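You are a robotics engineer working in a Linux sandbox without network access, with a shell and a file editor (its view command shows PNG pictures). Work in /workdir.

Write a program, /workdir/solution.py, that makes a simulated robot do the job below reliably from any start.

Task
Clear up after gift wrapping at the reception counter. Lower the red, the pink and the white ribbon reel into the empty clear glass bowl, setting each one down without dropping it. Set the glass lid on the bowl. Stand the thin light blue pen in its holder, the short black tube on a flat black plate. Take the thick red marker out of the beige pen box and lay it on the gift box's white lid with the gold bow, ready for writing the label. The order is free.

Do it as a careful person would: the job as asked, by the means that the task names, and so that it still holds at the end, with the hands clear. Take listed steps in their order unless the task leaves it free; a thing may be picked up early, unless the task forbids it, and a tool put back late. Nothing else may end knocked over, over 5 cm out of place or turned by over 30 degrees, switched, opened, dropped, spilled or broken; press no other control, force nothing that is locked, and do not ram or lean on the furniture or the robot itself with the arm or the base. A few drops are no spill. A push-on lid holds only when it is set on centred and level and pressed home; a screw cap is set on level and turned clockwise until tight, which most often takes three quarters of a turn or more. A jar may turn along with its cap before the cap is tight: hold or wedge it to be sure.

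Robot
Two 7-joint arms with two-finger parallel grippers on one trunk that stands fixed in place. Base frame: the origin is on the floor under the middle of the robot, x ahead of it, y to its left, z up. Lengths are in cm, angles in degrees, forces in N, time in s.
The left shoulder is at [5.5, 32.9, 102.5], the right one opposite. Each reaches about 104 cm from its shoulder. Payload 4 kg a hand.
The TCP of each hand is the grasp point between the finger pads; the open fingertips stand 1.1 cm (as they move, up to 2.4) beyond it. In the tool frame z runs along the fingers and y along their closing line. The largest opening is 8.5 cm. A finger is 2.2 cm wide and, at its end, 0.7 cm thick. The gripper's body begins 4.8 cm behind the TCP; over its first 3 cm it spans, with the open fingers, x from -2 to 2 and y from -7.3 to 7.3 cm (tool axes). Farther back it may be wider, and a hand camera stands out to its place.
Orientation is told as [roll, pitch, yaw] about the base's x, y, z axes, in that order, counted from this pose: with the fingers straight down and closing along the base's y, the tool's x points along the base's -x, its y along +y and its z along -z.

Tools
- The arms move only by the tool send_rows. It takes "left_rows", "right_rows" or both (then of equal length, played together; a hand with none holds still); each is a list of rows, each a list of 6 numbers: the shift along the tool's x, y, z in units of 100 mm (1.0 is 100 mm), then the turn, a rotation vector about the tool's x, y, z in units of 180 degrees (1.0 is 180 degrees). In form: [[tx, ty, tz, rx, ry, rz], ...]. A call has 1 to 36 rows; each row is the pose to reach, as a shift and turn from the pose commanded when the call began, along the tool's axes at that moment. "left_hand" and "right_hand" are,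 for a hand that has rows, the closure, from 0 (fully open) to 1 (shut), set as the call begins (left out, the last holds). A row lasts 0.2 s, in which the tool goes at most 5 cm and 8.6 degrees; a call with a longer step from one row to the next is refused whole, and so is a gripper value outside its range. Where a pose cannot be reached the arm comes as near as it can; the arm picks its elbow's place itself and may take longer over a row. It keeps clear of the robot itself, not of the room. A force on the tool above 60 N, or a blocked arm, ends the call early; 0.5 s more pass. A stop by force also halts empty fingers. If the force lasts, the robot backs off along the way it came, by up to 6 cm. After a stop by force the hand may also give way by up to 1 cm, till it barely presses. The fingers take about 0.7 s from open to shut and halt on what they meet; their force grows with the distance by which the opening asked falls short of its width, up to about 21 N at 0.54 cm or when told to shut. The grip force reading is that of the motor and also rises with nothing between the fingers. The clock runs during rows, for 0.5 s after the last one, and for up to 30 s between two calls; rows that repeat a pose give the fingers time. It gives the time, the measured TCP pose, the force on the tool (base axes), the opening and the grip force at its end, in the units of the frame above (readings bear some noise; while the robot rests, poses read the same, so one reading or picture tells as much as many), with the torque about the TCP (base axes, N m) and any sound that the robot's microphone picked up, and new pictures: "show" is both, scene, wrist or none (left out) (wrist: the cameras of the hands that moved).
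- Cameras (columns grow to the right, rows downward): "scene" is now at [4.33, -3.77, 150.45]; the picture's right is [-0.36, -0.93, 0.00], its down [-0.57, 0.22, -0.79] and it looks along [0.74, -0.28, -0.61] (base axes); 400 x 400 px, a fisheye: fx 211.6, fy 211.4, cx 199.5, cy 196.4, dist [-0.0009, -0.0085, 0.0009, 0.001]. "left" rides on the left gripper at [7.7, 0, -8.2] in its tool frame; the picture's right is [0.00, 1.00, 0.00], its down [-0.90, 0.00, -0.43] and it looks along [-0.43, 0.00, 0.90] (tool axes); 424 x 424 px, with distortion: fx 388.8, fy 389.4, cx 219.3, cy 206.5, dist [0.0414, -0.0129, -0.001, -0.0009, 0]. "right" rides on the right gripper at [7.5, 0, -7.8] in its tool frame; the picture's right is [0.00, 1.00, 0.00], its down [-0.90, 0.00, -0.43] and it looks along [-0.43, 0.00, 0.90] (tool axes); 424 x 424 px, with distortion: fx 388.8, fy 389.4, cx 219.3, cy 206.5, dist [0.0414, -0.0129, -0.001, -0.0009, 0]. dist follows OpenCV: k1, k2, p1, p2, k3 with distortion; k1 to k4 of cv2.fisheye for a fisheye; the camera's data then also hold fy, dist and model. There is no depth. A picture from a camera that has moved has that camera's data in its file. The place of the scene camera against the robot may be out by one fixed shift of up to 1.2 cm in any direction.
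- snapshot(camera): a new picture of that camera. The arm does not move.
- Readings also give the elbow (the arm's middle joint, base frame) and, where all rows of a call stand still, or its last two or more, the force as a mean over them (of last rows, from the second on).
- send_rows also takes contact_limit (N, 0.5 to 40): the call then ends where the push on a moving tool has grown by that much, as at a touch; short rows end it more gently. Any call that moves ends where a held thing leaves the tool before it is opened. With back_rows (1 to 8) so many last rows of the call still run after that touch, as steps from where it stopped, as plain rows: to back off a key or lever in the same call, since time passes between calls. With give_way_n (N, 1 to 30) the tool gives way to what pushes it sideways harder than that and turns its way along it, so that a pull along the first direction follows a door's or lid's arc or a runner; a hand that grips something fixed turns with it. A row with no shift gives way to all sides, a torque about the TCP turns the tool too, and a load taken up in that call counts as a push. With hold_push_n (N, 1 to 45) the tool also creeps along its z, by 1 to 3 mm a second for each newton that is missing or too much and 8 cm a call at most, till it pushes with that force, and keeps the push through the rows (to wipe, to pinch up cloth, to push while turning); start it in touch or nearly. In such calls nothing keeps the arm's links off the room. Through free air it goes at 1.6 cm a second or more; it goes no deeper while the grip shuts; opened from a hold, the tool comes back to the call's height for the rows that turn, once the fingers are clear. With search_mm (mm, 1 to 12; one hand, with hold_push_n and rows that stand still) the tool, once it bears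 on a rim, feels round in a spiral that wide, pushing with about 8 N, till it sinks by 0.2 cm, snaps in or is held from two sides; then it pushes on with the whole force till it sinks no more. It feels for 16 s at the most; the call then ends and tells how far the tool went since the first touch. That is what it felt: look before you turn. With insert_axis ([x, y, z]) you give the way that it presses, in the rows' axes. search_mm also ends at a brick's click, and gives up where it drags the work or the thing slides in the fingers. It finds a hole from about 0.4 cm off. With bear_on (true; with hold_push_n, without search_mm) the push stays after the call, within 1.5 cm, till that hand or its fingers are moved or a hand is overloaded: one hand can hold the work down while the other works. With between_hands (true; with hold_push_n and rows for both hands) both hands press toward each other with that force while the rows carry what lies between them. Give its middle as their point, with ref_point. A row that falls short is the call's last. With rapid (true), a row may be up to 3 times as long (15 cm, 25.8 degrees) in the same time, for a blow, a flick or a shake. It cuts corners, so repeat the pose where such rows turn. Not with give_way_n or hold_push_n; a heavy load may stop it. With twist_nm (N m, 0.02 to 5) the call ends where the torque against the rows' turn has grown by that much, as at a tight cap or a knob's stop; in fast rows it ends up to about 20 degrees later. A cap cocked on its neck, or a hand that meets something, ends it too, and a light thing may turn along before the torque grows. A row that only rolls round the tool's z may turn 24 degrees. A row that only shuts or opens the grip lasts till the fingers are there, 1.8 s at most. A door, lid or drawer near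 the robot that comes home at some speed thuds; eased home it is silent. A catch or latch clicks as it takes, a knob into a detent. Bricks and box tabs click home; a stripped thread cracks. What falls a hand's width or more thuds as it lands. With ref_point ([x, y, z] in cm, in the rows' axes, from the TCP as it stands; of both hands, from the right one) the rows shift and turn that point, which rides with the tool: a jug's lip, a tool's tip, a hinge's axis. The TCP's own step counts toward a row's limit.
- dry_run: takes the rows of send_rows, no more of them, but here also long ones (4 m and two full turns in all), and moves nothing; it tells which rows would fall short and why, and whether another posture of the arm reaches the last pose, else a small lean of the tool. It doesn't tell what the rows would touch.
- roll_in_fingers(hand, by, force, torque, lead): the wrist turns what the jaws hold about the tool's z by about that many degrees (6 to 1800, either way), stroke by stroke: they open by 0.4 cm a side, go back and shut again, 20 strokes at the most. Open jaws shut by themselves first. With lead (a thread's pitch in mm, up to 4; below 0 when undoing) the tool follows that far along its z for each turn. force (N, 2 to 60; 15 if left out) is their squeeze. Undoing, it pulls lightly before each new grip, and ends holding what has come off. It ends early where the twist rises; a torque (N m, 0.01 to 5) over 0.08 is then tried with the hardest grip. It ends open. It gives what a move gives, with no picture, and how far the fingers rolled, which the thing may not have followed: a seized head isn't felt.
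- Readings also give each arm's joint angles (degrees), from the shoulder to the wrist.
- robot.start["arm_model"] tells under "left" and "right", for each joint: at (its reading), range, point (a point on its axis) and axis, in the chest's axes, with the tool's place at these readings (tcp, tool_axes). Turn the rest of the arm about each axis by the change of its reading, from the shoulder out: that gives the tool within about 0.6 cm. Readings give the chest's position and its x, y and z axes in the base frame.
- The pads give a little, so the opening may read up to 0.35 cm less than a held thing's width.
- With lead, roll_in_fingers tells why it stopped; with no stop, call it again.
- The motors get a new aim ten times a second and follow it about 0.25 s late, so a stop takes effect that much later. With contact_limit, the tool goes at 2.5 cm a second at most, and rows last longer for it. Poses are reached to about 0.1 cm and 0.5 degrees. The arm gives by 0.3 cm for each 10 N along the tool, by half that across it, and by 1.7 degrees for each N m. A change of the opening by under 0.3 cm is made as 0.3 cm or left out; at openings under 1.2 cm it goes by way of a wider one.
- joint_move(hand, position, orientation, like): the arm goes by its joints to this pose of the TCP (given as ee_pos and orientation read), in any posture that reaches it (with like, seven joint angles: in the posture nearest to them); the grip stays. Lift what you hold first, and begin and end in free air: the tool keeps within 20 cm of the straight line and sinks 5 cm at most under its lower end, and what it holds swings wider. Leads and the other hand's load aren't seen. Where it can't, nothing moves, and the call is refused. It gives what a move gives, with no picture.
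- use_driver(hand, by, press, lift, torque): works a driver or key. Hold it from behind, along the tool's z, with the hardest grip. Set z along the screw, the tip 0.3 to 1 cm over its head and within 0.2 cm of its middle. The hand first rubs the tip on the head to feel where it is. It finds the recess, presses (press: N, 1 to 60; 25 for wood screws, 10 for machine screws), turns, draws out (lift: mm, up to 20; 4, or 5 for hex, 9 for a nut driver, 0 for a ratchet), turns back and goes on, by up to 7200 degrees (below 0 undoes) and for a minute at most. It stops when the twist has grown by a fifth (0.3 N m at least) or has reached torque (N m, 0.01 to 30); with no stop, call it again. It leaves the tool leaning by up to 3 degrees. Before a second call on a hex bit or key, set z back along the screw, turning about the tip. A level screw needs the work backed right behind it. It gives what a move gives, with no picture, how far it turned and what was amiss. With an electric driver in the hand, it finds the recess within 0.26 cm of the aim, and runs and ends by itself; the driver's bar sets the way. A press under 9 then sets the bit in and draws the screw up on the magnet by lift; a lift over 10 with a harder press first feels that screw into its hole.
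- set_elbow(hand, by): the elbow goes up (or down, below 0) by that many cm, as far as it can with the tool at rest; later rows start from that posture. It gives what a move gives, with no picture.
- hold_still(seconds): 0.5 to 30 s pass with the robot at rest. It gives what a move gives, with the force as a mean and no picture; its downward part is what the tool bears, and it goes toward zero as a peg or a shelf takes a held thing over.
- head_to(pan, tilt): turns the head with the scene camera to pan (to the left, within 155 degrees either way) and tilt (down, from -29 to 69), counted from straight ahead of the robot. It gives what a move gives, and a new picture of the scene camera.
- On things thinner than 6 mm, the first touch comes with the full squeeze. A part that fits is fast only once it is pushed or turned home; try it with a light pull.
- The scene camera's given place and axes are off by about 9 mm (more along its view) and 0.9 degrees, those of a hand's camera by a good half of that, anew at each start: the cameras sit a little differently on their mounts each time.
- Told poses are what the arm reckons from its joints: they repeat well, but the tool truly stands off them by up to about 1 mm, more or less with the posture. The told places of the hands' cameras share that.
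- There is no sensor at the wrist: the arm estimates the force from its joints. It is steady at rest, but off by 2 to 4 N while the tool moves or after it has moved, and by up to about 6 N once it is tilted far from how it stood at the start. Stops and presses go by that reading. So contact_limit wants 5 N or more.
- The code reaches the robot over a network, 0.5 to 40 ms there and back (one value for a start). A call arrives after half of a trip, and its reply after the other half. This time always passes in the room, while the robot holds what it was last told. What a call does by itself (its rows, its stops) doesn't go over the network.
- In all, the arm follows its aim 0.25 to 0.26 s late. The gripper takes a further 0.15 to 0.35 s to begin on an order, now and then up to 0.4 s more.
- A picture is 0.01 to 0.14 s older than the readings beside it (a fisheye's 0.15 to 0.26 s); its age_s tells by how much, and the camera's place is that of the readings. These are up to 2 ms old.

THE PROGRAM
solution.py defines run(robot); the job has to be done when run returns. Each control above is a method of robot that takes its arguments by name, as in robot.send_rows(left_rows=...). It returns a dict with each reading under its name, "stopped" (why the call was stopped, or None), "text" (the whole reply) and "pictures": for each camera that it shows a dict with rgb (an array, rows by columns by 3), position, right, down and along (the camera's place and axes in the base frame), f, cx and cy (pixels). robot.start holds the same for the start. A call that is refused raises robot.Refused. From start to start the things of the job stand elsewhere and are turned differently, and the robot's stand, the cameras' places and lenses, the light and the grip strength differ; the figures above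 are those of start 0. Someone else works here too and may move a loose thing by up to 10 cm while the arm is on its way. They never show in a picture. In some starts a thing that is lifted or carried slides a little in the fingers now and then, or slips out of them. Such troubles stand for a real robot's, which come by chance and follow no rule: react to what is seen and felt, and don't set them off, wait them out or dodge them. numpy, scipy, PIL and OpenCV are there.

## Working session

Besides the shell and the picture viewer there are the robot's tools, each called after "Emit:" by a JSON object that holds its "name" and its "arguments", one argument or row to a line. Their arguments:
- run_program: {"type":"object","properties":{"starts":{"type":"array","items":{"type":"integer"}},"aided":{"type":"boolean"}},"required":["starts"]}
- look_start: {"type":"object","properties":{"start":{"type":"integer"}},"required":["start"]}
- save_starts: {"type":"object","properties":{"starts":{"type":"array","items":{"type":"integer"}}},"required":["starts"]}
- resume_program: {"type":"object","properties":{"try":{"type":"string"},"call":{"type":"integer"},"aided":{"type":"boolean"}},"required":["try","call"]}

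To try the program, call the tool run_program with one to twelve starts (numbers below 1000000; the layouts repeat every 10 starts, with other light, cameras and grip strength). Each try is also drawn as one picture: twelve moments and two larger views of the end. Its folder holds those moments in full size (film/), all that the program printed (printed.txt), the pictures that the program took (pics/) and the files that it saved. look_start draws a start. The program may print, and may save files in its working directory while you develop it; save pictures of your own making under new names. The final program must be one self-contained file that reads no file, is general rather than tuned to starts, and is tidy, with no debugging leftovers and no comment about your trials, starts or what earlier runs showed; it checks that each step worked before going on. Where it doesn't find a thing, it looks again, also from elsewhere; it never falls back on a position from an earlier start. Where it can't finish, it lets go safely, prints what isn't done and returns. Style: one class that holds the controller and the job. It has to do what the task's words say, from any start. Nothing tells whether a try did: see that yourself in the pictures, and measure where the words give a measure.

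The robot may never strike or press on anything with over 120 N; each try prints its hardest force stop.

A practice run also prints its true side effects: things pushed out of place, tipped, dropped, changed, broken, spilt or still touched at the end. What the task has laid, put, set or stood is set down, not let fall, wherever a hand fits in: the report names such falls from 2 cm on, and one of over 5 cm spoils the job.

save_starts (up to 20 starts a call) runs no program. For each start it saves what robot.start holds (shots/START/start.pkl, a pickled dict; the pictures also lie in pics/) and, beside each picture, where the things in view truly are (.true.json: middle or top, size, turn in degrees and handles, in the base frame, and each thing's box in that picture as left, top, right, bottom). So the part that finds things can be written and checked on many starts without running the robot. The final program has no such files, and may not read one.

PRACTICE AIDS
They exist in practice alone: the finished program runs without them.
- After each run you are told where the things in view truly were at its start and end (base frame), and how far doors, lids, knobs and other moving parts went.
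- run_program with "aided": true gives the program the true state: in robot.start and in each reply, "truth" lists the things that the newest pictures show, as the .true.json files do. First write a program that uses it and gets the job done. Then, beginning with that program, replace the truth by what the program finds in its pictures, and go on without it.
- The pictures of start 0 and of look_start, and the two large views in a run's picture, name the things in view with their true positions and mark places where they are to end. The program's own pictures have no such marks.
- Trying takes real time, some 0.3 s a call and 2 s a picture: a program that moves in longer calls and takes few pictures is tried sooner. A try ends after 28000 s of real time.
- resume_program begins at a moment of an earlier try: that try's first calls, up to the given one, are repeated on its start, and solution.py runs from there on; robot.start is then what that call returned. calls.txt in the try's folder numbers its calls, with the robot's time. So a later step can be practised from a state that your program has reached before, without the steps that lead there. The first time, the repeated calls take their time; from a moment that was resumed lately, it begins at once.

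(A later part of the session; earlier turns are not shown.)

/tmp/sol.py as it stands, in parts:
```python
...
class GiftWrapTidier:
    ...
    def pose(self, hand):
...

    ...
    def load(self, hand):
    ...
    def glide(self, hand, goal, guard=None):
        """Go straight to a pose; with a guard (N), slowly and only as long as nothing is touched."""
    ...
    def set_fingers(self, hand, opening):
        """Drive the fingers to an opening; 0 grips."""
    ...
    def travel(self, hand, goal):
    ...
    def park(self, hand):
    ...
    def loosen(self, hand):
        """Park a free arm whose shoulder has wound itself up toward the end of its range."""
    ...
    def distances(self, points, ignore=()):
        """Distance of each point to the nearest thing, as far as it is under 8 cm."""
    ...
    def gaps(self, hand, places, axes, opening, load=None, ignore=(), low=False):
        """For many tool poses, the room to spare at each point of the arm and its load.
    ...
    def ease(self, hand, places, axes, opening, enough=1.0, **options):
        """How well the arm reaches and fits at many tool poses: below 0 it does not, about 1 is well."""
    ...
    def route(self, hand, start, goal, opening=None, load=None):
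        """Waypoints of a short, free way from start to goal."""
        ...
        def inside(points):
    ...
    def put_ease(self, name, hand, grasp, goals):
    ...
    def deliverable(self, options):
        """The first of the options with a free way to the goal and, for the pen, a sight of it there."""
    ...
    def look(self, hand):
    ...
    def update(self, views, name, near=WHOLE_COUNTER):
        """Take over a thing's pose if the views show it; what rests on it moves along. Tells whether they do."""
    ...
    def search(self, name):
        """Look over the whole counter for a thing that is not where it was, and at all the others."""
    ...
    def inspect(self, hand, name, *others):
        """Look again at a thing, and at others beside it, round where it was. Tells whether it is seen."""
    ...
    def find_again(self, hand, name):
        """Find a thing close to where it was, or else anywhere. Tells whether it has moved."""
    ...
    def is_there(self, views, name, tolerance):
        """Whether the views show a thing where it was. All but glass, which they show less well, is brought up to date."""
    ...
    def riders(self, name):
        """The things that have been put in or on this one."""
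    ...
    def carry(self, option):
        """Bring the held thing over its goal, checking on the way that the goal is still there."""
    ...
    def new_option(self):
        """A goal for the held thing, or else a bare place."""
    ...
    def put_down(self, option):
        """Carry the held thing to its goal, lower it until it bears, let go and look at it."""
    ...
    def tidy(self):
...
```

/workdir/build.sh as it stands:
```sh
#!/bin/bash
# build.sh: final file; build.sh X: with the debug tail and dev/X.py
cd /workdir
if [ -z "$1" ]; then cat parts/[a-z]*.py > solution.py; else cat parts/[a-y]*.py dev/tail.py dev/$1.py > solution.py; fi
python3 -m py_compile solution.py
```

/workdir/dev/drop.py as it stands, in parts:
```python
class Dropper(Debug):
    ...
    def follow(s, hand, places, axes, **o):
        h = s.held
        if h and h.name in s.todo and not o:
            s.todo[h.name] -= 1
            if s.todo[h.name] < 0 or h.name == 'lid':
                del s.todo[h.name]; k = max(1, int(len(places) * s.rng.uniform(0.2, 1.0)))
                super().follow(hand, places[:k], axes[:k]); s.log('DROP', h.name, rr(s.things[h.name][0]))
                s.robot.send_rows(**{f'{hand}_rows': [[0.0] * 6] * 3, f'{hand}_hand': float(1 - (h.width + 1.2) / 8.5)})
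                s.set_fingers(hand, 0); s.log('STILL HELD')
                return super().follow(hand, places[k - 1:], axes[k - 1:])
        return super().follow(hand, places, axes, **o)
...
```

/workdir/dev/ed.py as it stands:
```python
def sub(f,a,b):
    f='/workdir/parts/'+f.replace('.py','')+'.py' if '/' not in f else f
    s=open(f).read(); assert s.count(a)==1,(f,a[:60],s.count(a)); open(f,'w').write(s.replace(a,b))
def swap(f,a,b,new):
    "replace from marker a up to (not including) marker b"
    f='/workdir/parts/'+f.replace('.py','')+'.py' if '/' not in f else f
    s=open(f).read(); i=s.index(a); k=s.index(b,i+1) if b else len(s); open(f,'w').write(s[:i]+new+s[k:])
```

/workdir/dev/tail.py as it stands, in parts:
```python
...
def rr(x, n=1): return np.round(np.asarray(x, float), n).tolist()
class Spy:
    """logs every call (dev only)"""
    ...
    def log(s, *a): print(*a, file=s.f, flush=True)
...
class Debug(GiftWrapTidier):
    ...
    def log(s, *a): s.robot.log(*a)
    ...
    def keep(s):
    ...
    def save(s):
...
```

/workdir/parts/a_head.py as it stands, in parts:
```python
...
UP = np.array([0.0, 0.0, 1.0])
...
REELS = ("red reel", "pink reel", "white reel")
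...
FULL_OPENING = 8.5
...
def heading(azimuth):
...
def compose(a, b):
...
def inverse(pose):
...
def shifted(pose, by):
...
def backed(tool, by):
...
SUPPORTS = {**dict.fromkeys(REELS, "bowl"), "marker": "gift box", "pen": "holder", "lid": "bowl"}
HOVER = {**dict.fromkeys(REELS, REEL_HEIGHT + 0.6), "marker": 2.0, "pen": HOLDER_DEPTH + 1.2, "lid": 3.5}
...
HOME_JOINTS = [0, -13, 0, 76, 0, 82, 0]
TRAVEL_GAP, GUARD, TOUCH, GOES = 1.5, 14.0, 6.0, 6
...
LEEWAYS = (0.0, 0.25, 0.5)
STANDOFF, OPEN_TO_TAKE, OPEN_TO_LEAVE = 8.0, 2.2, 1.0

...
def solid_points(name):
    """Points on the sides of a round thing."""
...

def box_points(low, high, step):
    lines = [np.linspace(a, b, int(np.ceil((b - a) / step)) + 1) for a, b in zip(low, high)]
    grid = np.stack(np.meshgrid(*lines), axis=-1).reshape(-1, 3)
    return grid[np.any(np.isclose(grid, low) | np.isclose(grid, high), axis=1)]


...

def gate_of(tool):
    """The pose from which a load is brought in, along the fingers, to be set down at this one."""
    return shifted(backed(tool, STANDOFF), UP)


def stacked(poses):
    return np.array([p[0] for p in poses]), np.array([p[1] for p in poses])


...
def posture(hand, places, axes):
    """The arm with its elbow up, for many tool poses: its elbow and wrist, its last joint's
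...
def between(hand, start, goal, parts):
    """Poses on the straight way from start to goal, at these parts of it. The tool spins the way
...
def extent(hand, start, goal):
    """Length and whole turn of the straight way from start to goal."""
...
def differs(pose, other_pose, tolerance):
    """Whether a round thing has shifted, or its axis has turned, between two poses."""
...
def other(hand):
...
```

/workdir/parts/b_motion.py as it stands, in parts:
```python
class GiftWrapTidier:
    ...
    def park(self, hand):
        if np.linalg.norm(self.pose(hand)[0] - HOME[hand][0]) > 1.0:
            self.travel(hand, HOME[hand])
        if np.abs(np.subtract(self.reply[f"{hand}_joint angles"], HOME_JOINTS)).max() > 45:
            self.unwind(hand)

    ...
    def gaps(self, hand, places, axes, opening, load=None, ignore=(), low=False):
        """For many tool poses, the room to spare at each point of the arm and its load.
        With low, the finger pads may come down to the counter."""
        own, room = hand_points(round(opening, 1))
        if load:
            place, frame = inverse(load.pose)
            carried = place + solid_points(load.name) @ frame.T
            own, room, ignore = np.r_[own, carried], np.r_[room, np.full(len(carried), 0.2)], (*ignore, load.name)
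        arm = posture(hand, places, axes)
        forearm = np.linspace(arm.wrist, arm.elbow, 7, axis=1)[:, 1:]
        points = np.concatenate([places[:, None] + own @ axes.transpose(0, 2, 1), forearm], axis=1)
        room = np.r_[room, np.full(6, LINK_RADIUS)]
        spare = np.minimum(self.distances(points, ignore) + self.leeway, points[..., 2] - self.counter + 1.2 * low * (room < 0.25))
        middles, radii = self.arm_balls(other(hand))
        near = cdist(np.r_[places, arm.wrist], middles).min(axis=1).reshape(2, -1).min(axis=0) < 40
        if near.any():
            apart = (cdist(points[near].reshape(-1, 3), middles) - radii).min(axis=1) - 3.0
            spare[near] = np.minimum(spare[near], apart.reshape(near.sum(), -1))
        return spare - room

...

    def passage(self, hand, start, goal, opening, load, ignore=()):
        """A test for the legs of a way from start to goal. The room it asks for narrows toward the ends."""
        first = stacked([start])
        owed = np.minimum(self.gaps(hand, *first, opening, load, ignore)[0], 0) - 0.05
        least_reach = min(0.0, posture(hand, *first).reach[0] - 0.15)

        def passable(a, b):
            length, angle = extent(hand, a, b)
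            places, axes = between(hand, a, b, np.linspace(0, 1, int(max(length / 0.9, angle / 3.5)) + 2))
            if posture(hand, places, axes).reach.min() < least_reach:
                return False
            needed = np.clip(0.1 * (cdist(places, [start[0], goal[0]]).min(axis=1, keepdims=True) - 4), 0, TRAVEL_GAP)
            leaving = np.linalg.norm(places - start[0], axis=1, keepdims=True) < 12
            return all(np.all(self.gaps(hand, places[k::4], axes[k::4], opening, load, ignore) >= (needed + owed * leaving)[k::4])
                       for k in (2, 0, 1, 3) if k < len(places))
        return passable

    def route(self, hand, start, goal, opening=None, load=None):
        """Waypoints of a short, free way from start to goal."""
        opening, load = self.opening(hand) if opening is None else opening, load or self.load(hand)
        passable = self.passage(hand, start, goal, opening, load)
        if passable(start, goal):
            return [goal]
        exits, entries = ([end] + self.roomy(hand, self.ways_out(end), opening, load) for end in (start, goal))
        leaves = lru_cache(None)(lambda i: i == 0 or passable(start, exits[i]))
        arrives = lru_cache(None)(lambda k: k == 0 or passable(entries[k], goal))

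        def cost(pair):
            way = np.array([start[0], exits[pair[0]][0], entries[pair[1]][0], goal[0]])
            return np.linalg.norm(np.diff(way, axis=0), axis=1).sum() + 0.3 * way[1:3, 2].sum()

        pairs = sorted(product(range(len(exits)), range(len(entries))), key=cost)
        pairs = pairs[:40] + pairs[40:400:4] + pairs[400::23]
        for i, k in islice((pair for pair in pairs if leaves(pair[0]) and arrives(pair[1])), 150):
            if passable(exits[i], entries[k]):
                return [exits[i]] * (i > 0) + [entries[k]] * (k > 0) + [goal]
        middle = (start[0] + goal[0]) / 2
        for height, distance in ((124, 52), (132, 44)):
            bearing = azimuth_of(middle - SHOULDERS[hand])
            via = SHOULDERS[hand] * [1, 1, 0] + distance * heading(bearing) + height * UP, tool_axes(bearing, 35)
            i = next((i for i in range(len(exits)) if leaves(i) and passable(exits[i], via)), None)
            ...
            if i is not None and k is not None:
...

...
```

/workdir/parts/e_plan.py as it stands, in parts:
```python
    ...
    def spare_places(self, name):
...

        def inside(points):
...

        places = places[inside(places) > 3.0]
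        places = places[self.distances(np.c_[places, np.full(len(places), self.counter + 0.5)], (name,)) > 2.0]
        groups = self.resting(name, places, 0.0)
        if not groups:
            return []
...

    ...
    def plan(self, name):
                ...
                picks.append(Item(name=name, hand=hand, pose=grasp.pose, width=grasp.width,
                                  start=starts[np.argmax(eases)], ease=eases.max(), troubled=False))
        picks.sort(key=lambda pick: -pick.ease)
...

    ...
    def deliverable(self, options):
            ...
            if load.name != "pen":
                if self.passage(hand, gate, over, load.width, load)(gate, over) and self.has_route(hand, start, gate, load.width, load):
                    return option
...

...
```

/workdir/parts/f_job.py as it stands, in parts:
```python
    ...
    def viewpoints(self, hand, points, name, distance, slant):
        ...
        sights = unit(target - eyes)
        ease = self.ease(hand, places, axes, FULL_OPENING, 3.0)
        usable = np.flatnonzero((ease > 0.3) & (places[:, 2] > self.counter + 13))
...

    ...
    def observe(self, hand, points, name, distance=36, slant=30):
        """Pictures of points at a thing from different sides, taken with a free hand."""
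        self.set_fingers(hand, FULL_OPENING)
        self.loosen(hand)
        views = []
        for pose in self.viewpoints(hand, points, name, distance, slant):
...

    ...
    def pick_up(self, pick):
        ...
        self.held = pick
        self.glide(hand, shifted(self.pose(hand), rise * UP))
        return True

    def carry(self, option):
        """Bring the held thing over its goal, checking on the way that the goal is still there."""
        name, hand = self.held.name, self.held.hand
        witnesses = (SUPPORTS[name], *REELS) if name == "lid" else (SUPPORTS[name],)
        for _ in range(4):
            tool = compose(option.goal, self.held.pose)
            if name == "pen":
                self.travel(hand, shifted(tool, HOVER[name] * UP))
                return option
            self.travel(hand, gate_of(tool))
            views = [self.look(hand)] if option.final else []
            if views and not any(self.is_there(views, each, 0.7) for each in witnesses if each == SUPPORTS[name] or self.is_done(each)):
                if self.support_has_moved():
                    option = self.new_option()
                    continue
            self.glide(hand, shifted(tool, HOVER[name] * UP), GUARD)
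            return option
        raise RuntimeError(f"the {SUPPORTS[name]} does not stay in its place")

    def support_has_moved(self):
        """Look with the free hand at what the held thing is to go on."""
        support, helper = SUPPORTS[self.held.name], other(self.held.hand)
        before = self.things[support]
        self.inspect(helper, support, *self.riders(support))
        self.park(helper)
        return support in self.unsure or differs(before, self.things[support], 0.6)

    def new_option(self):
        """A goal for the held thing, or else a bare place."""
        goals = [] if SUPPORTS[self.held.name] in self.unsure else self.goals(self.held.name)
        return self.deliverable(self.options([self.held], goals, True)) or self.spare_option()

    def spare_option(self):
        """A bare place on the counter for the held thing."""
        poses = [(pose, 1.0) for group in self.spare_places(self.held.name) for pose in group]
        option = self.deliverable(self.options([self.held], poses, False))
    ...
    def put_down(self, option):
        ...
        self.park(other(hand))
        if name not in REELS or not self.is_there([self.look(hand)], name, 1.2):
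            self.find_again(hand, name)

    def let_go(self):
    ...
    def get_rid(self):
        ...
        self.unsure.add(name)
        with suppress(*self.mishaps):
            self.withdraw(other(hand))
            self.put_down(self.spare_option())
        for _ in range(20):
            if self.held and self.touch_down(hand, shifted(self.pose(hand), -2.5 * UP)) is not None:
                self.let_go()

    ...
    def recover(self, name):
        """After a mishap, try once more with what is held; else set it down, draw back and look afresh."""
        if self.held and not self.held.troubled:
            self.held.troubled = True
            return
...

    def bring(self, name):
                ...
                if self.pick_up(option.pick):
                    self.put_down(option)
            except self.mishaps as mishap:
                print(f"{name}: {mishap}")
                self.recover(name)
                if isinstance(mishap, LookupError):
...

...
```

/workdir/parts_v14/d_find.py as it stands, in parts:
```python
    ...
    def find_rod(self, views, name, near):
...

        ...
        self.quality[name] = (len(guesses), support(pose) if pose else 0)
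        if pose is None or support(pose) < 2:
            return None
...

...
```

```bash
cd /workdir && grep -n "held thing" runs/015*/log.txt | cut -c1-400; awk '/STATE 92/{f=1} /STATE 193/{f=0} f' runs/015_start52/log.txt | grep -v "snapshot\|shot\|elbow" | cut -c1-200 | sed "s/send_rows //; s/, /,/g" | head -60; python3 - <<'EOF'
import pickle,numpy as np
S=pickle.load(open('runs/015_start52/sv.pkl','rb'))
last=None
for i,p in enumerate(S[:95]):
    for t in p['truth'] or []:
        if 'bowl' in t['name'] and t['centre']!=last: last=t['centre']; print(i,p['tag'],p['cam'],t['centre'])
EOF
```

```text
runs/015_start52/log.txt:501:289 697 send_rows {'left_rows': 13} [63.86, 10.75, 117.69] F [1.5, -0.5, -1.4] op 0.0 j [54.0, 20.0, 23.0, 80.0, 37.0, 53.0, -65.0] stopped in row 13 (left hand): the held thing left the tool; the commanded pose is now the measured one
runs/015_start56/log.txt:501:295 710 send_rows {'right_rows': 18} [68.07, 0.93, 119.16] F [0.7, 1.6, -1.6] op 0.0 j [23.0, 34.0, -33.0, 50.0, 45.0, 69.0, -44.0] stopped in row 8 (right hand): the held thing left the tool; the commanded pose is now the measured one
runs/015_start57/log.txt:5049:2741 6389 send_rows {'right_rows': 16} [58.75, -2.56, 117.27] F [-0.2, 4.0, 0.7] op 0.0 j [24.0, 23.0, -29.0, 67.0, 39.0, 70.0, -54.0] stopped in row 13 (right hand): the held thing left the tool; the commanded pose is now the measured one
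STATE 92
PLAN white reel right final (az0 t35 s0) -> (az75 t35 s-0) [73.5,-6.9,102.0] e 1.23 0.72 5s
93 231 {'right_rows': 3,'right_hand': 0.3176470588235293} [71.67,-11.94,110.94] F [0.4,-0.1,-4.5] op 5.79 j [16.0,42.0,-24.0,41.0,34.0,82.0,-47.0] 
94 232 {'right_rows': 3} [69.72,-11.45,113.4] F [0.0,0.1,-3.2] op 5.79 j [18.0,40.0,-24.0,41.0,34.0,84.0,-47.0] 
95 235 {'right_rows': 11} [54.72,8.54,109.7] F [-1.2,-1.8,-1.8] op 5.79 j [40.0,32.0,-24.0,67.0,45.0,69.0,-70.0] 
   find white reel 1 ([60.13,8.56,101.47],[0.0,0.0,1.0]) [1.0]
97 238 {'right_rows': 10,'contact_limit': 14.0} [57.08,8.56,106.33] F [-2.4,-0.1,-1.5] op 5.79 j [39.0,34.0,-23.0,69.0,47.0,64.0,-71.0] 
98 240 {'right_rows': 9,'contact_limit': 14.0} [59.4,8.52,103.06] F [0.6,1.1,-2.9] op 5.79 j [37.0,38.0,-24.0,69.0,49.0,62.0,-72.0] 
99 242 {'right_rows': 3,'right_hand': 1.0} [59.4,8.6,103.09] F [0.3,0.2,-3.3] op 3.51 j [37.0,38.0,-24.0,69.0,49.0,62.0,-72.0] 
   grip 3.51
100 243 {'right_rows': 2} [59.35,8.58,104.08] F [-1.4,-0.8,-3.9] op 3.51 j [37.0,38.0,-24.0,68.0,48.0,63.0,-71.0] 
101 244 {'right_rows': 1} [59.37,8.55,104.68] F [-0.8,-1.5,-3.3] op 3.51 j [37.0,37.0,-24.0,67.0,48.0,64.0,-71.0] 
DROP white reel [60.1,8.5,103.1]
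102 246 {'right_rows': 3,'right_hand': 0.43529411764705883} [59.38,8.54,104.69] F [-0.7,-1.6,-3.0] op 4.85 j [37.0,37.0,-24.0,67.0,48.0,64.0,-71.0] 
103 247 {'right_rows': 3,'right_hand': 1.0} [59.38,8.55,104.69] F [-0.3,-1.5,-0.6] op 3.55 j [37.0,37.0,-24.0,67.0,48.0,64.0,-71.0] 
   grip 3.55
STILL HELD
104 249 {'right_rows': 5} [59.27,8.55,109.01] F [-1.7,-0.5,-2.9] op 3.55 j [37.0,36.0,-25.0,61.0,46.0,69.0,-66.0] 
105 255 {'right_rows': 29} [72.11,-12.08,113.58] F [-1.4,0.5,-0.8] op 3.55 j [-7.0,55.0,-62.0,25.0,21.0,90.0,52.0] 
107 258 {'right_rows': 3} [72.07,-12.15,111.15] F [-0.8,-0.1,-1.2] op 3.55 j [-3.0,48.0,-24.0,34.0,-13.0,84.0,64.0] 
   find bowl 1 ([74.06,-14.24,100.17],[0.0,0.0,1.0]) [0.25]
109 261 {'left_rows': 3,'left_hand': 0.0} [41.85,41.97,131.97] F [2.0,-1.1,-1.0] op 8.51 j [-3.0,-13.0,10.0,77.0,1.0,81.0,2.0] 
110 266 {'left_rows': 18} [66.28,4.45,124.41] F [3.1,0.6,2.3] op 8.51 j [12.0,22.0,-7.0,59.0,-19.0,59.0,-39.0] 
112 269 {'left_rows': 8} [54.59,0.74,119.75] F [3.6,-0.7,-1.5] op 8.51 j [72.0,5.0,26.0,102.0,56.0,30.0,-141.0] 
   find bowl 2 None [0.21]
   find red reel 2 None [0.5]
   find pink reel 2 None [0.5]
114 275 {'left_rows': 18} [41.87,41.96,132.12] F [2.5,-2.4,-3.0] op 8.51 j [78.0,-29.0,38.0,77.0,44.0,96.0,-33.0] 
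116 284 {'right_rows': 29} [57.62,9.99,113.08] F [-1.5,0.2,-1.7] op 3.55 j [57.0,34.0,12.0,55.0,20.0,69.0,-52.0] 
   EXTRA [('heard','thud,thud')]
117 285 {'right_rows': 3} [57.61,10.01,110.62] F [-1.9,0.9,-0.9] op 3.55 j [58.0,33.0,13.0,60.0,21.0,64.0,-54.0] 
118 288 {'right_rows': 14,'contact_limit': 14.0} [62.22,9.95,106.27] F [-1.2,-0.5,-1.9] op 3.55 j [54.0,39.0,12.0,58.0,20.0,60.0,-52.0] 
119 290 {'right_rows': 28,'contact_limit': 6.0} [62.22,10.08,104.69] F [0.5,-0.2,-1.5] op 3.55 j [54.0,40.0,12.0,60.0,19.0,58.0,-53.0] stopped in row 7 (right hand): CONTACT
120 292 {'right_rows': 24,'contact_limit': 6.0} [62.2,10.04,104.67] F [1.2,-0.3,-1.6] op 3.55 j [54.0,39.0,12.0,60.0,20.0,57.0,-53.0] stopped in row 3 (right hand): CONTACT
   touch 1.6
121 293 {'right_rows': 3} [62.27,9.96,106.24] F [-0.4,2.4,-3.6] op 3.55 j [54.0,39.0,12.0,57.0,20.0,60.0,-52.0] 
MISHAP white reel RuntimeError: the white reel did not come to rest as it should ['put_down']
122 294 {'left_rows': 3,'left_hand': 0.0} [41.9,41.92,132.11] F [2.3,-0.2,-1.2] op 8.51 j [27.0,-16.0,26.0,77.0,13.0,82.0,-8.0] 
123 300 {'left_rows': 4} [41.88,41.92,137.1] F [1.1,-2.4,-1.1] op 8.51 j [25.0,-20.0,20.0,76.0,17.0,78.0,-10.0] 
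125 305 {'left_rows': 16} [58.76,10.46,141.16] F [3.2,1.1,-0.2] op 8.51 j [6.0,18.0,11.0,40.0,-50.0,88.0,49.0] 
126 307 {'left_rows': 8} [66.07,-1.54,128.05] F [3.0,0.6,1.2] op 8.51 j [22.0,32.0,12.0,36.0,-38.0,79.0,42.0] 
128 310 {'left_rows': 11} [58.58,-8.07,133.7] F [1.5,-1.8,1.8] op 8.51 j [60.0,30.0,35.0,31.0,-2.0,80.0,-21.0] 
   find bowl 2 ([66.61,-4.56,100.17],[0.0,0.0,1.0]) [0.42]
   find red reel 2 ([64.97,-3.61,101.97],[0.0,0.0,1.0]) [1.07]
   find pink reel 2 ([69.75,-6.75,101.97],[0.0,0.0,1.0]) [1.03]
MISHAP white reel RuntimeError: there is no free way for the left hand ['support_has_moved','park','travel','route']
130 316 {'left_rows': 2,'contact_limit': 14.0} [58.57,-8.06,133.79] F [0.7,-0.4,-1.0] op 8.51 j [60.0,30.0,35.0,30.0,-2.0,81.0,-21.0] 
131 321 {'left_rows': 12,'contact_limit': 14.0} [55.17,-7.11,137.32] F [0.6,-1.3,-0.4] op 8.51 j [61.0,28.0,35.0,25.0,-1.0,88.0,-21.0] 
132 326 {'left_rows': 18,'contact_limit': 14.0} [55.1,-7.02,139.51] F [1.1,0.4,0.6] op 8.51 j [52.0,36.0,34.0,2.0,-8.0,102.0,-21.0] 
   EXTRA [('left hand out of reach,approached as far as the arm can','row 6 (row 6: joint 4 at its end (1 is at the shoulder); short by 0.4 cm and 0.0 degrees)')]
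133 326 {'left_rows': 2,'contact_limit': 14.0} [55.13,-7.01,139.52] F [0.9,-0.7,0.4] op 8.51 j [52.0,36.0,34.0,2.0,-8.0,102.0,-21.0] 
134 330 joint_move {'hand': 'left','position': 3,'orientation': 3,'like': 7} [41.98,42.02,132.02] F [0.5,-3.0,-1.9] op 8.51 j [-4.0,-13.0,9.0,77.0,-0.0,81.0,4.0] 
135 334 {'right_rows': 12} [60.93,17.34,110.64] F [0.4,1.4,-3.3] op 3.55 j [45.0,38.0,-2.0,51.0,13.0,58.0,-21.0] 
136 337 {'right_rows': 14,'contact_limit': 14.0} [64.74,19.61,106.26] F [-2.4,-0.8,-0.7] op 3.55 j [44.0,46.0,-2.0,44.0,12.0,56.0,-19.0] 
137 339 {'right_rows': 28,'contact_limit': 6.0} [64.86,19.62,104.69] F [0.7,1.4,2.4] op 3.55 j [44.0,46.0,-2.0,47.0,13.0,53.0,-20.0] stopped in row 7 (right hand): CONTACT
138 340 {'right_rows': 24,'contact_limit': 6.0} [64.84,19.6,104.69] F [-0.1,1.7,1.8] op 3.55 j [44.0,46.0,-2.0,47.0,13.0,53.0,-20.0] stopped in row 3 (right hand): CONTACT
   touch 1.62
139 341 {'right_rows': 3} [64.85,19.61,106.27] F [1.4,0.7,-2.0] op 3.55 j [44.0,46.0,-2.0,44.0,12.0,56.0,-19.0] 
140 343 {'right_rows': 27,'contact_limit': 6.0} [64.89,19.61,104.71] F [-0.9,0.5,-0.2] op 3.55 j [44.0,46.0,-2.0,47.0,13.0,53.0,-20.0] stopped in row 9 (right hand): CONTACT
141 345 {'right_rows': 23,'contact_limit': 6.0} [64.85,19.59,104.7] F [-0.6,0.5,-0.1] op 3.55 j [44.0,46.0,-2.0,48.0,13.0,52.0,-20.0] stopped in row 7 (right hand): CONTACT
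0 5 right [72.0, -11.6, 103.8]
31 108 right [74.3, -14.2, 103.8]
34 127 left [66.6, -4.5, 103.8]
69 263 left [65.8, -7.2, 103.8]
73 278 right [65.7, -7.2, 103.8]
76 296 right [65.8, -7.5, 103.8]
```

```bash
cd /workdir && cat > dev/moved.py <<'EOF'
import pickle,sys,numpy as np
S=pickle.load(open(sys.argv[1]+'/sv.pkl','rb')); pat=sys.argv[2].split(','); last={}
for i,p in enumerate(S):
    for t in p['truth'] or []:
        c=t.get('centre')
        if any(a in t['name'] for a in pat) and c is not None:
            n=t['name']
            if n not in last or np.linalg.norm(np.subtract(c,last[n]))>0.35: last[n]=c; print('#%d'%i,p['tag'],p['cam'],n,c,t.get('tilt'))
EOF
python3 dev/moved.py runs/015_start57 bowl; dev/lg.sh runs/015_start57 | grep -v "elbow" | cut -c1-150 | head -64; echo; python3 dev/moved.py runs/015_start50 gift;  dev/lg.sh runs/015_start50 "PLAN marker" "PLAN pen" | grep -v "elbow" | cut -c1-150
```

```text
#0 5 right crystal bowl [67.0, -16.6, 103.8] 0
#996 2713 right crystal bowl [66.0, -21.2, 103.8] 0
#1017 2784 right crystal bowl [66.3, -22.4, 103.8] 0
STATE 32
PLAN red reel right final (az5 t15 s0) -> (az-30 t15 s-0) [67.4,-17.6,102.0] e 1.24 1.04 10s
  #13 red reel 1 ([54.46,-17.94,101.45],up) [1.0]
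   grip 3.56
DROP red reel [54.4,-17.9,102.0]
   grip 3.56
STILL HELD
  #14 bowl 1 ([66.82,-16.43,100.15],up) [0.36]
   touch 0.54
  #15 red reel 1 ([67.41,-17.72,101.95],up) [0.86]
STATE 51
PLAN pink reel right final (az-20 t30 s-0) -> (az90 t30 s0) [66.8,-11.6,102.0] e 1.23 0.95 5s
  #16 pink reel 1 ([55.9,-26.88,101.45],up) [0.86]
   grip 3.44
  #17 bowl 1 ([66.92,-16.58,100.15],up) [0.36]
   touch 0.05
  #18 pink reel 1 ([66.82,-11.54,101.95],up) [0.94]
STATE 67
PLAN white reel right final (az20 t30 s0) -> (az0 t30 s0) [71.8,-16.6,102.0] e 1.24 0.96 3s
  #19 white reel 1 ([60.74,21.06,101.45],up) [1.0]
   grip 3.44
DROP white reel [67.5,-16.6,110.6]
MISHAP white reel RuntimeError: the white reel slipped out of the fingers ['put_down','carry','travel','glide','follow','set_fingers','set_fingers','n
  #32 red reel 13 None [0.5]
STATE 112
PLAN marker right final (az15 t55 s-0) -> (az-45 t35 s-180) [63.4,-51.2,109.1] e 0.69 0.74 1s
  #33 marker 1 ([75.37,-42.09,108.55],up) [1.0,6.0]
   grip 1.8
DROP marker [60.3,-48.2,119.2]
   EXTRA [('heard','thud,thud')]
MISHAP marker RuntimeError: the marker slipped out of the fingers ['put_down','carry','travel','glide','follow','set_fingers','set_fingers','note']
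  #46 red reel 13 None [0.5]
  #46 marker 13 None [30.0,1.14]
  #53 red reel 20 None [0.5]
PLAN marker right final (az20 t85 s180) -> (az-30 t5 s-0) [63.3,-51.2,109.1] e 0.61 0.49 1s
  #54 marker 1 None [0.0,0.0]
  #56 marker 2 None [2.0,0.0]
  #69 red reel 13 None [0.5]
  #69 marker 13 None [34.0,0.0]
  #76 red reel 20 None [0.5]
   grip 0.0
  #78 marker 2 None [2.0,0.0]
  #91 red reel 13 None [0.5]
  #91 marker 13 None [30.0,0.0]
  #98 red reel 20 None [0.5]
PLAN marker right final (az20 t85 s180) -> (az-30 t5 s-0) [63.3,-51.2,109.1] e 0.61 0.49 1s
  #99 marker 1 None [0.0,0.0]
  #101 marker 2 None [2.0,0.0]
  #114 red reel 13 None [0.5]
  #114 marker 13 None [30.0,0.0]
  #121 red reel 20 None [0.5]
   grip 0.0
  #123 marker 2 None [2.0,0.0]
  #136 red reel 13 None [0.5]
  #136 marker 13 None [37.0,0.0]
  #143 red reel 20 None [0.5]
PLAN marker right final (az20 t85 s180) -> (az-30 t5 s-0) [63.3,-51.2,109.1] e 0.61 0.49 1s
  #144 marker 1 None [0.0,0.0]
  #146 marker 2 None [2.0,0.0]
  #159 red reel 13 None [0.5]
  #159 marker 13 None [39.0,0.0]
  #166 red reel 20 None [0.5]
   grip 0.0
  #168 marker 2 None [2.0,0.0]

#0 5 right gift box lid [63.5, -46.3, 105.7] 0
#0 5 right chocolate gift box [63.5, -46.3, 102.5] 0
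#62 209 right gift box lid [63.5, -47.4, 106.4] 6
PLAN marker right final (az20 t55 s-0) -> (az-45 t35 s-180) [63.4,-46.4,108.9] e 0.70 0.75 1s
  #47 marker 1 ([75.39,-37.31,108.64],up) [1.0,6.16]
   grip 1.81
DROP marker [66.9,-43.6,121.1]
   EXTRA [('heard','thud')]
MISHAP marker RuntimeError: the marker slipped out of the fingers ['put_down','carry','travel','glide','follow','set_fingers','set_fingers','note']
PLAN marker right final (az5 t30 s-0) -> (az-75 t30 s-0) [63.4,-46.4,108.9] e 1.21 1.37 0s
  #61 marker 1 ([60.31,-37.1,100.92],[-1.0,-0.09,0.0]) [1.0,12.0]
   touch -0.42
   grip 1.81
  #62 gift box 1 ([63.37,-47.31,105.32],up) [0.61]
  #64 gift box 2 ([53.26,-47.52,105.32],up) [0.57]
  #65 gift box 1 None [0.32]
  #67 gift box 2 ([61.28,-44.28,105.32],up) [0.56]
  #68 gift box 1 ([63.33,-47.08,105.32],up) [0.72]
  #70 gift box 2 ([63.62,-47.04,105.32],up) [0.67]
  #71 gift box 1 ([63.54,-47.25,105.32],up) [0.63]
   touch 0.68
  #73 marker 2 ([63.66,-47.13,109.7],[-0.26,0.96,0.1]) [5.0,33.0]
STATE 246
```

```bash
cd /workdir && grep -l "held thing le\|slipped" runs/0{0,1}*/log.txt; for d in runs/01[345]*; do echo -n "${d: -2}: "; awk '/^PLAN/{printf " %s:", substr($2,1,3)} /^   touch/{printf " %s",$2} /^DROP/{printf " DROP"}' $d/log.txt | cut -c1-200; echo; done; grep -h "sight" runs/01[345]*/log.txt | cut -c1-60 | awk '{printf "%s/%s ", $5,$7}'
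```

```text
runs/015_start50/log.txt
runs/015_start52/log.txt
runs/015_start56/log.txt
runs/015_start57/log.txt
31:  red: 0.06 pin: pin: 0.04 whi: 0.05 mar: 0.0 pen: pen: pen: pen: pen: pen: lid: 0.16 pen: -0.33 None -0.14

34:  red: -0.05 pin: 0.05 whi: 0.04 whi: 0.05 whi: -0.01 whi: 0.02 mar: 0.06 pen: -0.21 -0.09 pen: -0.21 None -0.18 lid: 0.01

35:  red: 0.04 pin: 0.06 pin: pin: pin: pin: pin: 0.07 whi: 0.02 whi: 0.01 mar: -0.07 pen: -0.34 None -0.25 pin: 0.0 lid: 0.05

38:  red: 0.06 pin: 0.06 whi: 0.04 whi: 0.07 mar: -0.3 pen: -0.4 -0.27 pen: -0.36 1.36 lid: -0.04

40:  red: 0.06 pin: 0.1 whi: 0.11 mar: -0.28 pen: -0.35 None -0.29 lid: 0.12

42:  red: 0.01 pin: 0.09 whi: 0.02 mar: -0.34 pen: -0.39 None -0.21 lid: 0.05

43:  red: 0.07 pin: 0.06 whi: 0.01 mar: -0.24 pen: -0.38 pen: -0.39 None -0.21 lid: -0.06

44:  red: 0.03 pin: 0.02 whi: -0.0 whi: 0.01 mar: -1.35 pen: -0.35 None -0.22 lid: -0.04

46:  red: 0.03 pin: -0.01 whi: 0.07 mar: -0.04 pen: -0.28 None -0.29 lid: 0.16

47:  red: 0.03 pin: 0.07 whi: 0.06 mar: 0.03 pen: -0.36 0.04 0.05 0.01 0.04 0.02 None 0.04 lid: -0.0

48:  red: 0.09 pin: 0.02 whi: 0.04 whi: -0.02 mar: -0.02 pen: -0.23 -0.13 pen: -0.22 None -0.15 lid: 0.19

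49:  red: 0.02 pin: 0.04 whi: 0.05 whi: 0.0 mar: 0.15 pen: -0.25 None -0.2 lid: -0.01

50:  red: DROP red: -0.07 pin: -0.05 whi: DROP mar: DROP mar: -0.42 0.68 pen: -0.33 pen: -0.26 DROP pen: -0.34 None -0.2 lid: DROP 0.58

52:  red: DROP pin: 0.08 whi: DROP 1.6 1.62 0.93 whi: 0.05 mar: DROP lid: DROP 1.6 1.58 lid: 0.07

56:  red: DROP red: 0.03 pin: -0.02 whi: DROP 0.51 mar: DROP mar: -0.1 pen: -0.34 DROP pen: -0.33 None -0.34 lid: DROP lid: 0.11

57:  red: DROP 0.54 pin: 0.05 whi: DROP mar: DROP mar: mar: mar: mar: mar: pen: -0.4 DROP mar: mar: mar: mar: mar: mar: mar: mar: mar: mar: mar: mar: lid: DROP 1.66 1.58 lid: 0.03

pen/not 0.15/0.9 0.1/0.4 pen/not 0.3/0.9 0.12/0.1 0.07/0.1 0.19/0.2 pen/not pen/not 0.08/0.4 0.07/0.6 0.13/0.3 0.11/0.4 0.15/0.2 0.06/0.1 0.2/1.5 0.11/0.9 0.09/0.4 0.07/0.3 0.13/0.9 0.33/1.9 0.22/0.6 0.32/0.4 0.28/0.6 0.08/0.5 0.11/0.6 0.02/0.1 0.02/0.9 0.08/0.9 
```

```bash
cd /workdir && grep -h -E "find (pen|marker|blue marker) (1[0-9]|2[0-9]|3[0-9]) \(" runs/01[345]*/log.txt | awk '{n=($2=="blue")?$4:$3; s=$NF; gsub(/\]/,"",s); printf "%s %s %.2f\n", $2, n, s/n}' | sort -k1,1 -k3,3n | awk '{c[$1]++; if(c[$1]<=4|| ($1=="marker" && $3>0.3 && d++<5)) printf "%s; ", $0}'
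cd dev && python3 - <<'EOF'
from ed import *
swap('a_head','def gate_of(tool):','def stacked(','''def gate_of(hand, tool):
    """The pose behind and well above this one, through which a load is brought in or taken out."""
    gates = [shifted(backed(tool, STANDOFF), rise * UP) for rise in (3.5, 2.5, 1.0)]
    return gates[np.argmax(np.minimum(posture(hand, *stacked(gates)).reach, 0.15))]


''')
sub('a_head','STANDOFF, OPEN_TO_TAKE, OPEN_TO_LEAVE = 8.0, 2.2, 1.0','STANDOFF, OPEN_TO_TAKE, OPEN_TO_LEAVE, SLIDE = 8.0, 2.2, 1.0, 1.8')
swap('b_motion','    def passage(','    def route(','''    def room_under(self, load, places, axes):
        """The least distance between other things and a load that has slid down in the fingers."""
        if not load:
            return 0.0
        points = places[:, None] + carried_points(load) @ axes.transpose(0, 2, 1)
        return self.distances(points - SLIDE * UP, (load.name,)).min()

    def passage(self, hand, start, goal, opening, load, may_slide=True):
        """A test for the legs of a way from start to goal. The room it asks for narrows toward the ends."""
        first = stacked([start])
        owed = np.minimum(self.gaps(hand, *first, opening, load)[0], 0) - 0.05
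        least_reach = min(0.0, posture(hand, *first).reach[0] - 0.15)
        least_room = min(0.0, self.room_under(load, *stacked([start, goal])) - 0.1) if may_slide else -np.inf

        def passable(a, b):
            length, angle = extent(hand, a, b)
            places, axes = between(hand, a, b, np.linspace(0, 1, int(max(length / 0.9, angle / 3.5)) + 2))
            if posture(hand, places, axes).reach.min() < least_reach or self.room_under(load, places, axes) < least_room:
                return False
            needed = np.clip(0.1 * (cdist(places, [start[0], goal[0]]).min(axis=1, keepdims=True) - 4), 0, TRAVEL_GAP)
            needed = needed + owed * (np.linalg.norm(places - start[0], axis=1, keepdims=True) < 12)
            return all(np.all(self.gaps(hand, places[k::4], axes[k::4], opening, load) >= needed[k::4])
                       for k in (2, 0, 1, 3) if k < len(places))
        return passable

''')
sub('b_motion','''            place, frame = inverse(load.pose)
            carried = place + solid_points(load.name) @ frame.T
''','''            carried = carried_points(load)
''')
sub('a_head','''def box_points(low''','''def carried_points(load):
    """Points on a held thing, in tool axes."""
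    place, axes = inverse(load.pose)
    return place + solid_points(load.name) @ axes.T


def box_points(low''')
sub('b_motion','''        if np.abs(np.subtract(self.reply[f"{hand}_joint angles"], HOME_JOINTS)).max() > 45:''','''        if not self.load(hand) and np.abs(np.subtract(self.reply[f"{hand}_joint angles"], HOME_JOINTS)).max() > 45:''')
sub('e_plan','gate_of(tool)','gate_of(load.hand, tool)')
sub('e_plan','self.passage(hand, gate, over, load.width, load)(gate, over)','self.passage(hand, gate, over, load.width, load, False)(gate, over)')
sub('e_plan','troubled=False))','troubled=False, gate=None))')
sub('e_plan','''        places = places[inside(places) > 3.0]
''','''        places = places[inside(places) > 3.0]
        if SUPPORTS[name] in self.unsure:
            places = places[np.linalg.norm(places - self.things[SUPPORTS[name]][0][:2], axis=1) > 22]
''')
sub('f_job','''        ease = self.ease(hand, places, axes, FULL_OPENING, 3.0)''','''        ease = self.ease(hand, places, axes, FULL_OPENING, 3.0, load=self.load(hand))''')
sub('f_job','''        """Pictures of points at a thing from different sides, taken with a free hand."""
        self.set_fingers(hand, FULL_OPENING)
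        self.loosen(hand)
''','''        """Pictures of points at a thing from different sides."""
        if not self.load(hand):
            self.set_fingers(hand, FULL_OPENING)
            self.loosen(hand)
''')
sub('f_job','''        self.glide(hand, shifted(self.pose(hand), rise * UP))
        return True
''','''        self.glide(hand, shifted(self.pose(hand), rise * UP))
        way_out = self.pose(hand), gate_of(hand, self.pose(hand))
        if rise < STANDOFF and self.passage(hand, *way_out, pick.width, pick)(*way_out):
            self.glide(hand, way_out[1])
        return True
''')
swap('f_job','    def carry(self','    def new_option','''    def carry(self, option):
        """Bring the held thing over its goal, checking on the way that the goal is still there."""
        name, hand = self.held.name, self.held.hand
        confirmed = name == "pen"
        for _ in range(4):
            tool = compose(option.goal, self.held.pose)
            over = shifted(tool, HOVER[name] * UP)
            gate = over if name == "pen" else gate_of(hand, tool)
            self.travel(hand, gate)
            if confirmed or not option.final or self.sees_support():
                self.held.gate = gate
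                self.glide(hand, over, GUARD)
                return option
            confirmed = not self.support_has_moved()
            option = self.new_option()
        raise RuntimeError(f"the {SUPPORTS[name]} does not stay in its place")

    def sees_support(self):
        """Whether the loaded hand sees its goal in place. Through the lid, the reels show better than the bowl."""
        name, views = self.held.name, [self.look(self.held.hand)]
        witnesses = [SUPPORTS[name], *(self.riders("bowl") if name == "lid" else ())]
        return any(self.is_there(views, witness, 0.7) for witness in witnesses)

    def support_has_moved(self):
        """Draw back and look for what the held thing is to go on. The lid would be in its own camera's way."""
        hand, support = self.held.hand, SUPPORTS[self.held.name]
        before = self.things[support]
        for looker in (other(hand),) if self.held.name == "lid" else (hand, other(hand)):
            self.park(other(looker))
            if self.inspect(looker, support, *self.riders(support)):
                break
        self.park(other(hand))
        return support in self.unsure or differs(before, self.things[support], 0.6)

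''')
sub('f_job','''        if name not in REELS or not self.is_there([self.look(hand)], name, 1.2):
            self.find_again(hand, name)
''','''        views = [self.look(hand)] if name in REELS else []
        if views and option.final and not self.is_there(views, "bowl", 0.7):
            self.inspect(hand, "bowl", *self.riders("bowl"))
        elif not views or not self.is_there(views, name, 1.2):
            self.find_again(hand, name)
''')
sub('f_job','''        if self.held and not self.held.troubled:
''','''        with suppress(*self.mishaps):
            if self.held and self.held.gate:
                gate, self.held.gate = self.held.gate, None
                self.glide(self.held.hand, gate)
        if self.held and not self.held.troubled:
''')
sub('f_job','''"""After a mishap, try once more with what is held; else set it down, draw back and look afresh."""''','''"""After a mishap, back out and try once more with what is held; else set it down and look afresh."""''')
sub('f_job','''                    self.put_down(option)
''','''                    self.put_down(option)
                elif name == "marker":
                    self.search(name)  # The whole pen box may have moved.
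''')
sub('d_find','support(pose) < 2:','support(pose) < max(2.0, 0.4 * len(views)):')
EOF
cd .. && ./build.sh full && cd dev && export OMP_NUM_THREADS=1 OPENBLAS_NUM_THREADS=1; (timeout 400 python3 mc.py 0 12 > /tmp/mc0.txt 2>&1 &) ; timeout 400 python3 mc.py 60 72 > /tmp/mc1.txt 2>&1; sleep 25; cat /tmp/mc0.txt /tmp/mc1.txt | sed 's/ ok / /' | cut -c1-170
```

```text
blue 13 1.51; blue 13 1.58; blue 13 1.60; blue 13 1.64; marker 33 0.08; marker 33 0.08; marker 33 0.08; marker 33 0.08; marker 13 1.17; marker 13 1.19; marker 13 1.19; marker 13 1.20; marker 13 1.24; pen 13 3.93; pen 13 4.50; pen 13 6.38; pen 13 6.39; 0 31 redR 0.59 pinR 0.57 whiR 0.54 marR 0.77 penL 1.37 [lid [63.9  6.2]] lidR 1.47 14s
1 34 redR 0.42 pinR 0.48 [bowl None] whi*L 0.13 whiR 0.45 marR 0.71 penL 0.45 lidR 1.47 13s
2 35 redR 1.00 pinR 0.24 whi*L 0.84 whiR 1.25 marR 0.82 penL 1.36 [lid [68.6  7.1]] lidR 1.47 22s
3 38 redR 0.59 pinR 0.57 whi*L 0.59 whiR 0.51 marR 0.86 [pen [61.2  2.8]] penL 0.68 lidR 1.47 16s
4 40 redR 1.00 pinR 0.92 whiR 0.57 marR 0.71 [pen [53.1 -8.8]] penL 1.37 lidR 1.47 13s
5 42 redR 0.59 pinR 0.57 whiR 0.54 marR 0.78 [holder [ 80.4 -24.1]] penL 0.44 lidR 1.47 13s
6 43 redR 0.59 pinR 0.57 [white reel [67.2 -1. ]] whi*L 0.50 whiR 0.51 marR 0.84 penL 0.78 lidR 1.47 16s
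7 44 redR 0.42 pinR 0.48 whi*L 0.11 whiR 0.45 marR 0.78 penL 0.41 [bowl [ 68.2 -12.2]] lidR 1.47 12s
8 46 redR 1.00 pinR 0.92 whiR 1.25 marR 0.75 [holder [ 71.5 -24.6]] penL 1.37 lidR 1.47 15s
9 47 redR 1.04 pinR 0.95 [white reel [58.9 11.7]] whiR 0.95 marR 0.73 penL 1.01 lidR 1.47 13s
10 48 redR 0.59 pinR 0.57 whi*L 0.59 whiR 0.51 marR 0.67 [pen [64.3  4.1]] pen*L 1.36 penR 1.29 lidR 1.47 22s
11 49 [red reel [53.9 -0.2]] redR 0.61 pinR 0.57 whi*L 1.01 whiR 1.07 marR 0.73 penL 1.38 lidR 1.47 17s
60 31 redR 0.59 [pink reel [ 63.3 -22. ]] pinR 0.51 whiR 0.73 marR 0.77 penL 1.37 lidR 1.47 12s
61 34 redR 0.42 pinR 0.48 [bowl None] whi*L 0.13 whiR 0.45 marR 0.71 penL 0.45 lidR 1.47 13s
62 35 redR 1.00 pinR 0.24 [bowl [ 68.8 -15.2]] whi*L 0.84 whiR 1.25 marR 0.82 penL 1.36 lidR 1.47 21s
63 38 redR 0.59 pinR 0.57 [bowl [ 75.9 -13.1]] whi*L 0.21 whiR 0.19 marR 0.86 pen*L 1.35 penR 1.29 lidR 1.47 22s
64 40 redR 1.00 pinR 0.92 whiR 0.57 [gift box None] marR 0.71 penL 1.37 lidR 1.47 13s
65 42 redR 0.59 [pink reel [ 68.1 -24.7]] pin*R 0.23 pinR 0.54 whiR 0.72 marR 0.78 penL 1.13 lidR 1.47 15s
66 43 redR 0.59 pinR 0.57 whiR 0.54 marR 0.84 penL 0.78 [bowl [ 66.5 -10.5]] lidR 1.47 12s
67 44 redR 0.42 pinR 0.48 whi*L 0.11 whiR 0.45 marR 0.78 [pen [57.1 -5.4]] penL 0.94 lidR 1.47 12s
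68 46 redR 1.00 pinR 0.92 [bowl [ 69.3 -14.8]] whiR 1.14 marR 0.75 penL 1.34 lidR 1.47 14s
69 47 [red reel [ 56.9 -21.9]] redR 0.81 pinR 1.30 whiR 1.13 marR 0.73 penL 1.01 lidR 1.47 11s
70 48 redR 0.59 pinR 0.57 whi*L 0.59 whiR 0.51 [gift box None] marR 0.67 pen*L 1.36 penR 1.29 lidR 1.47 21s
71 49 redR 0.61 pinR 0.57 whi*L 1.01 whiR 1.07 marR 0.73 penL 1.38 [lid [68.   8.3]] lidR 1.47 17s
```

```bash
cd /workdir && pgrep -af "mc.py" ; grep -n "def gate_of\|def room_under\|def sees_support\|def loosen\|def carried_points\|LEEWAYS\|0.4 \* len(views)" parts/*.py
cat > dev/shift.py <<'EOF'
class Shifter(Debug):
    """practice only: offsets the model of a support, so that the real one seems to have been moved"""
    def setup(s):
        s.rng = np.random.default_rng(int(abs(s.reply['left_ee_pos'][0] * 1000)))
        s.todo = {n: s.rng.choice(['before', 'before', 'late']) for n in ('pink reel', 'white reel', 'marker', 'pen', 'lid')}
    def offset(s, name, option):
        sup = SUPPORTS[name]; group = (sup, *s.riders(sup)); keep = dict(s.things)
        for _ in range(40):
            d = heading(s.rng.uniform(0, 360)) * s.rng.uniform(3, 10)
            s.things.update({n: shifted(keep[n], d) for n in group})
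            o = s.deliverable([Item(pick=s.held, goal=shifted(option.goal, d), final=True)]) if s.put_ease(name, s.held.hand, s.held, [(shifted(option.goal, d), 1)])[0] > 0.2 else None
            if o:
                s.log('SHIFT', sup, rr(d), s.when); return o
        s.things.update(keep); s.log('NO SHIFT'); return option
    def carry(s, option):
        name = s.held.name; s.blind = False
        if option.final and name in s.todo:
            s.when = s.todo.pop(name); s.blind = s.when == 'late'; option = s.offset(name, option)
        return super().carry(option)
    def sees_support(s):
        return s.blind or super().sees_support()
def run(robot):
    j = Shifter(Spy(robot)); j.setup()
    try:
        j.tidy()
    except Exception:
        j.log(traceback.format_exc())
    j.save()
EOF
./build.sh shift && echo built
```

```text
parts/a_head.py:259:LEEWAYS = (0.0, 0.25, 0.5)
parts/a_head.py:317:def carried_points(load):
parts/a_head.py:346:def gate_of(hand, tool):
parts/b_motion.py:112:    def loosen(self, hand):
parts/b_motion.py:199:    def room_under(self, load, places, axes):
parts/d_find.py:255:        if pose is None or support(pose) < max(2.0, 0.4 * len(views)):
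parts/f_job.py:190:    def sees_support(self):
parts/f_job.py:380:            for self.leeway in LEEWAYS:
parts/f_job.py:381:                self.work(last_round=self.leeway == LEEWAYS[-1])
built
```

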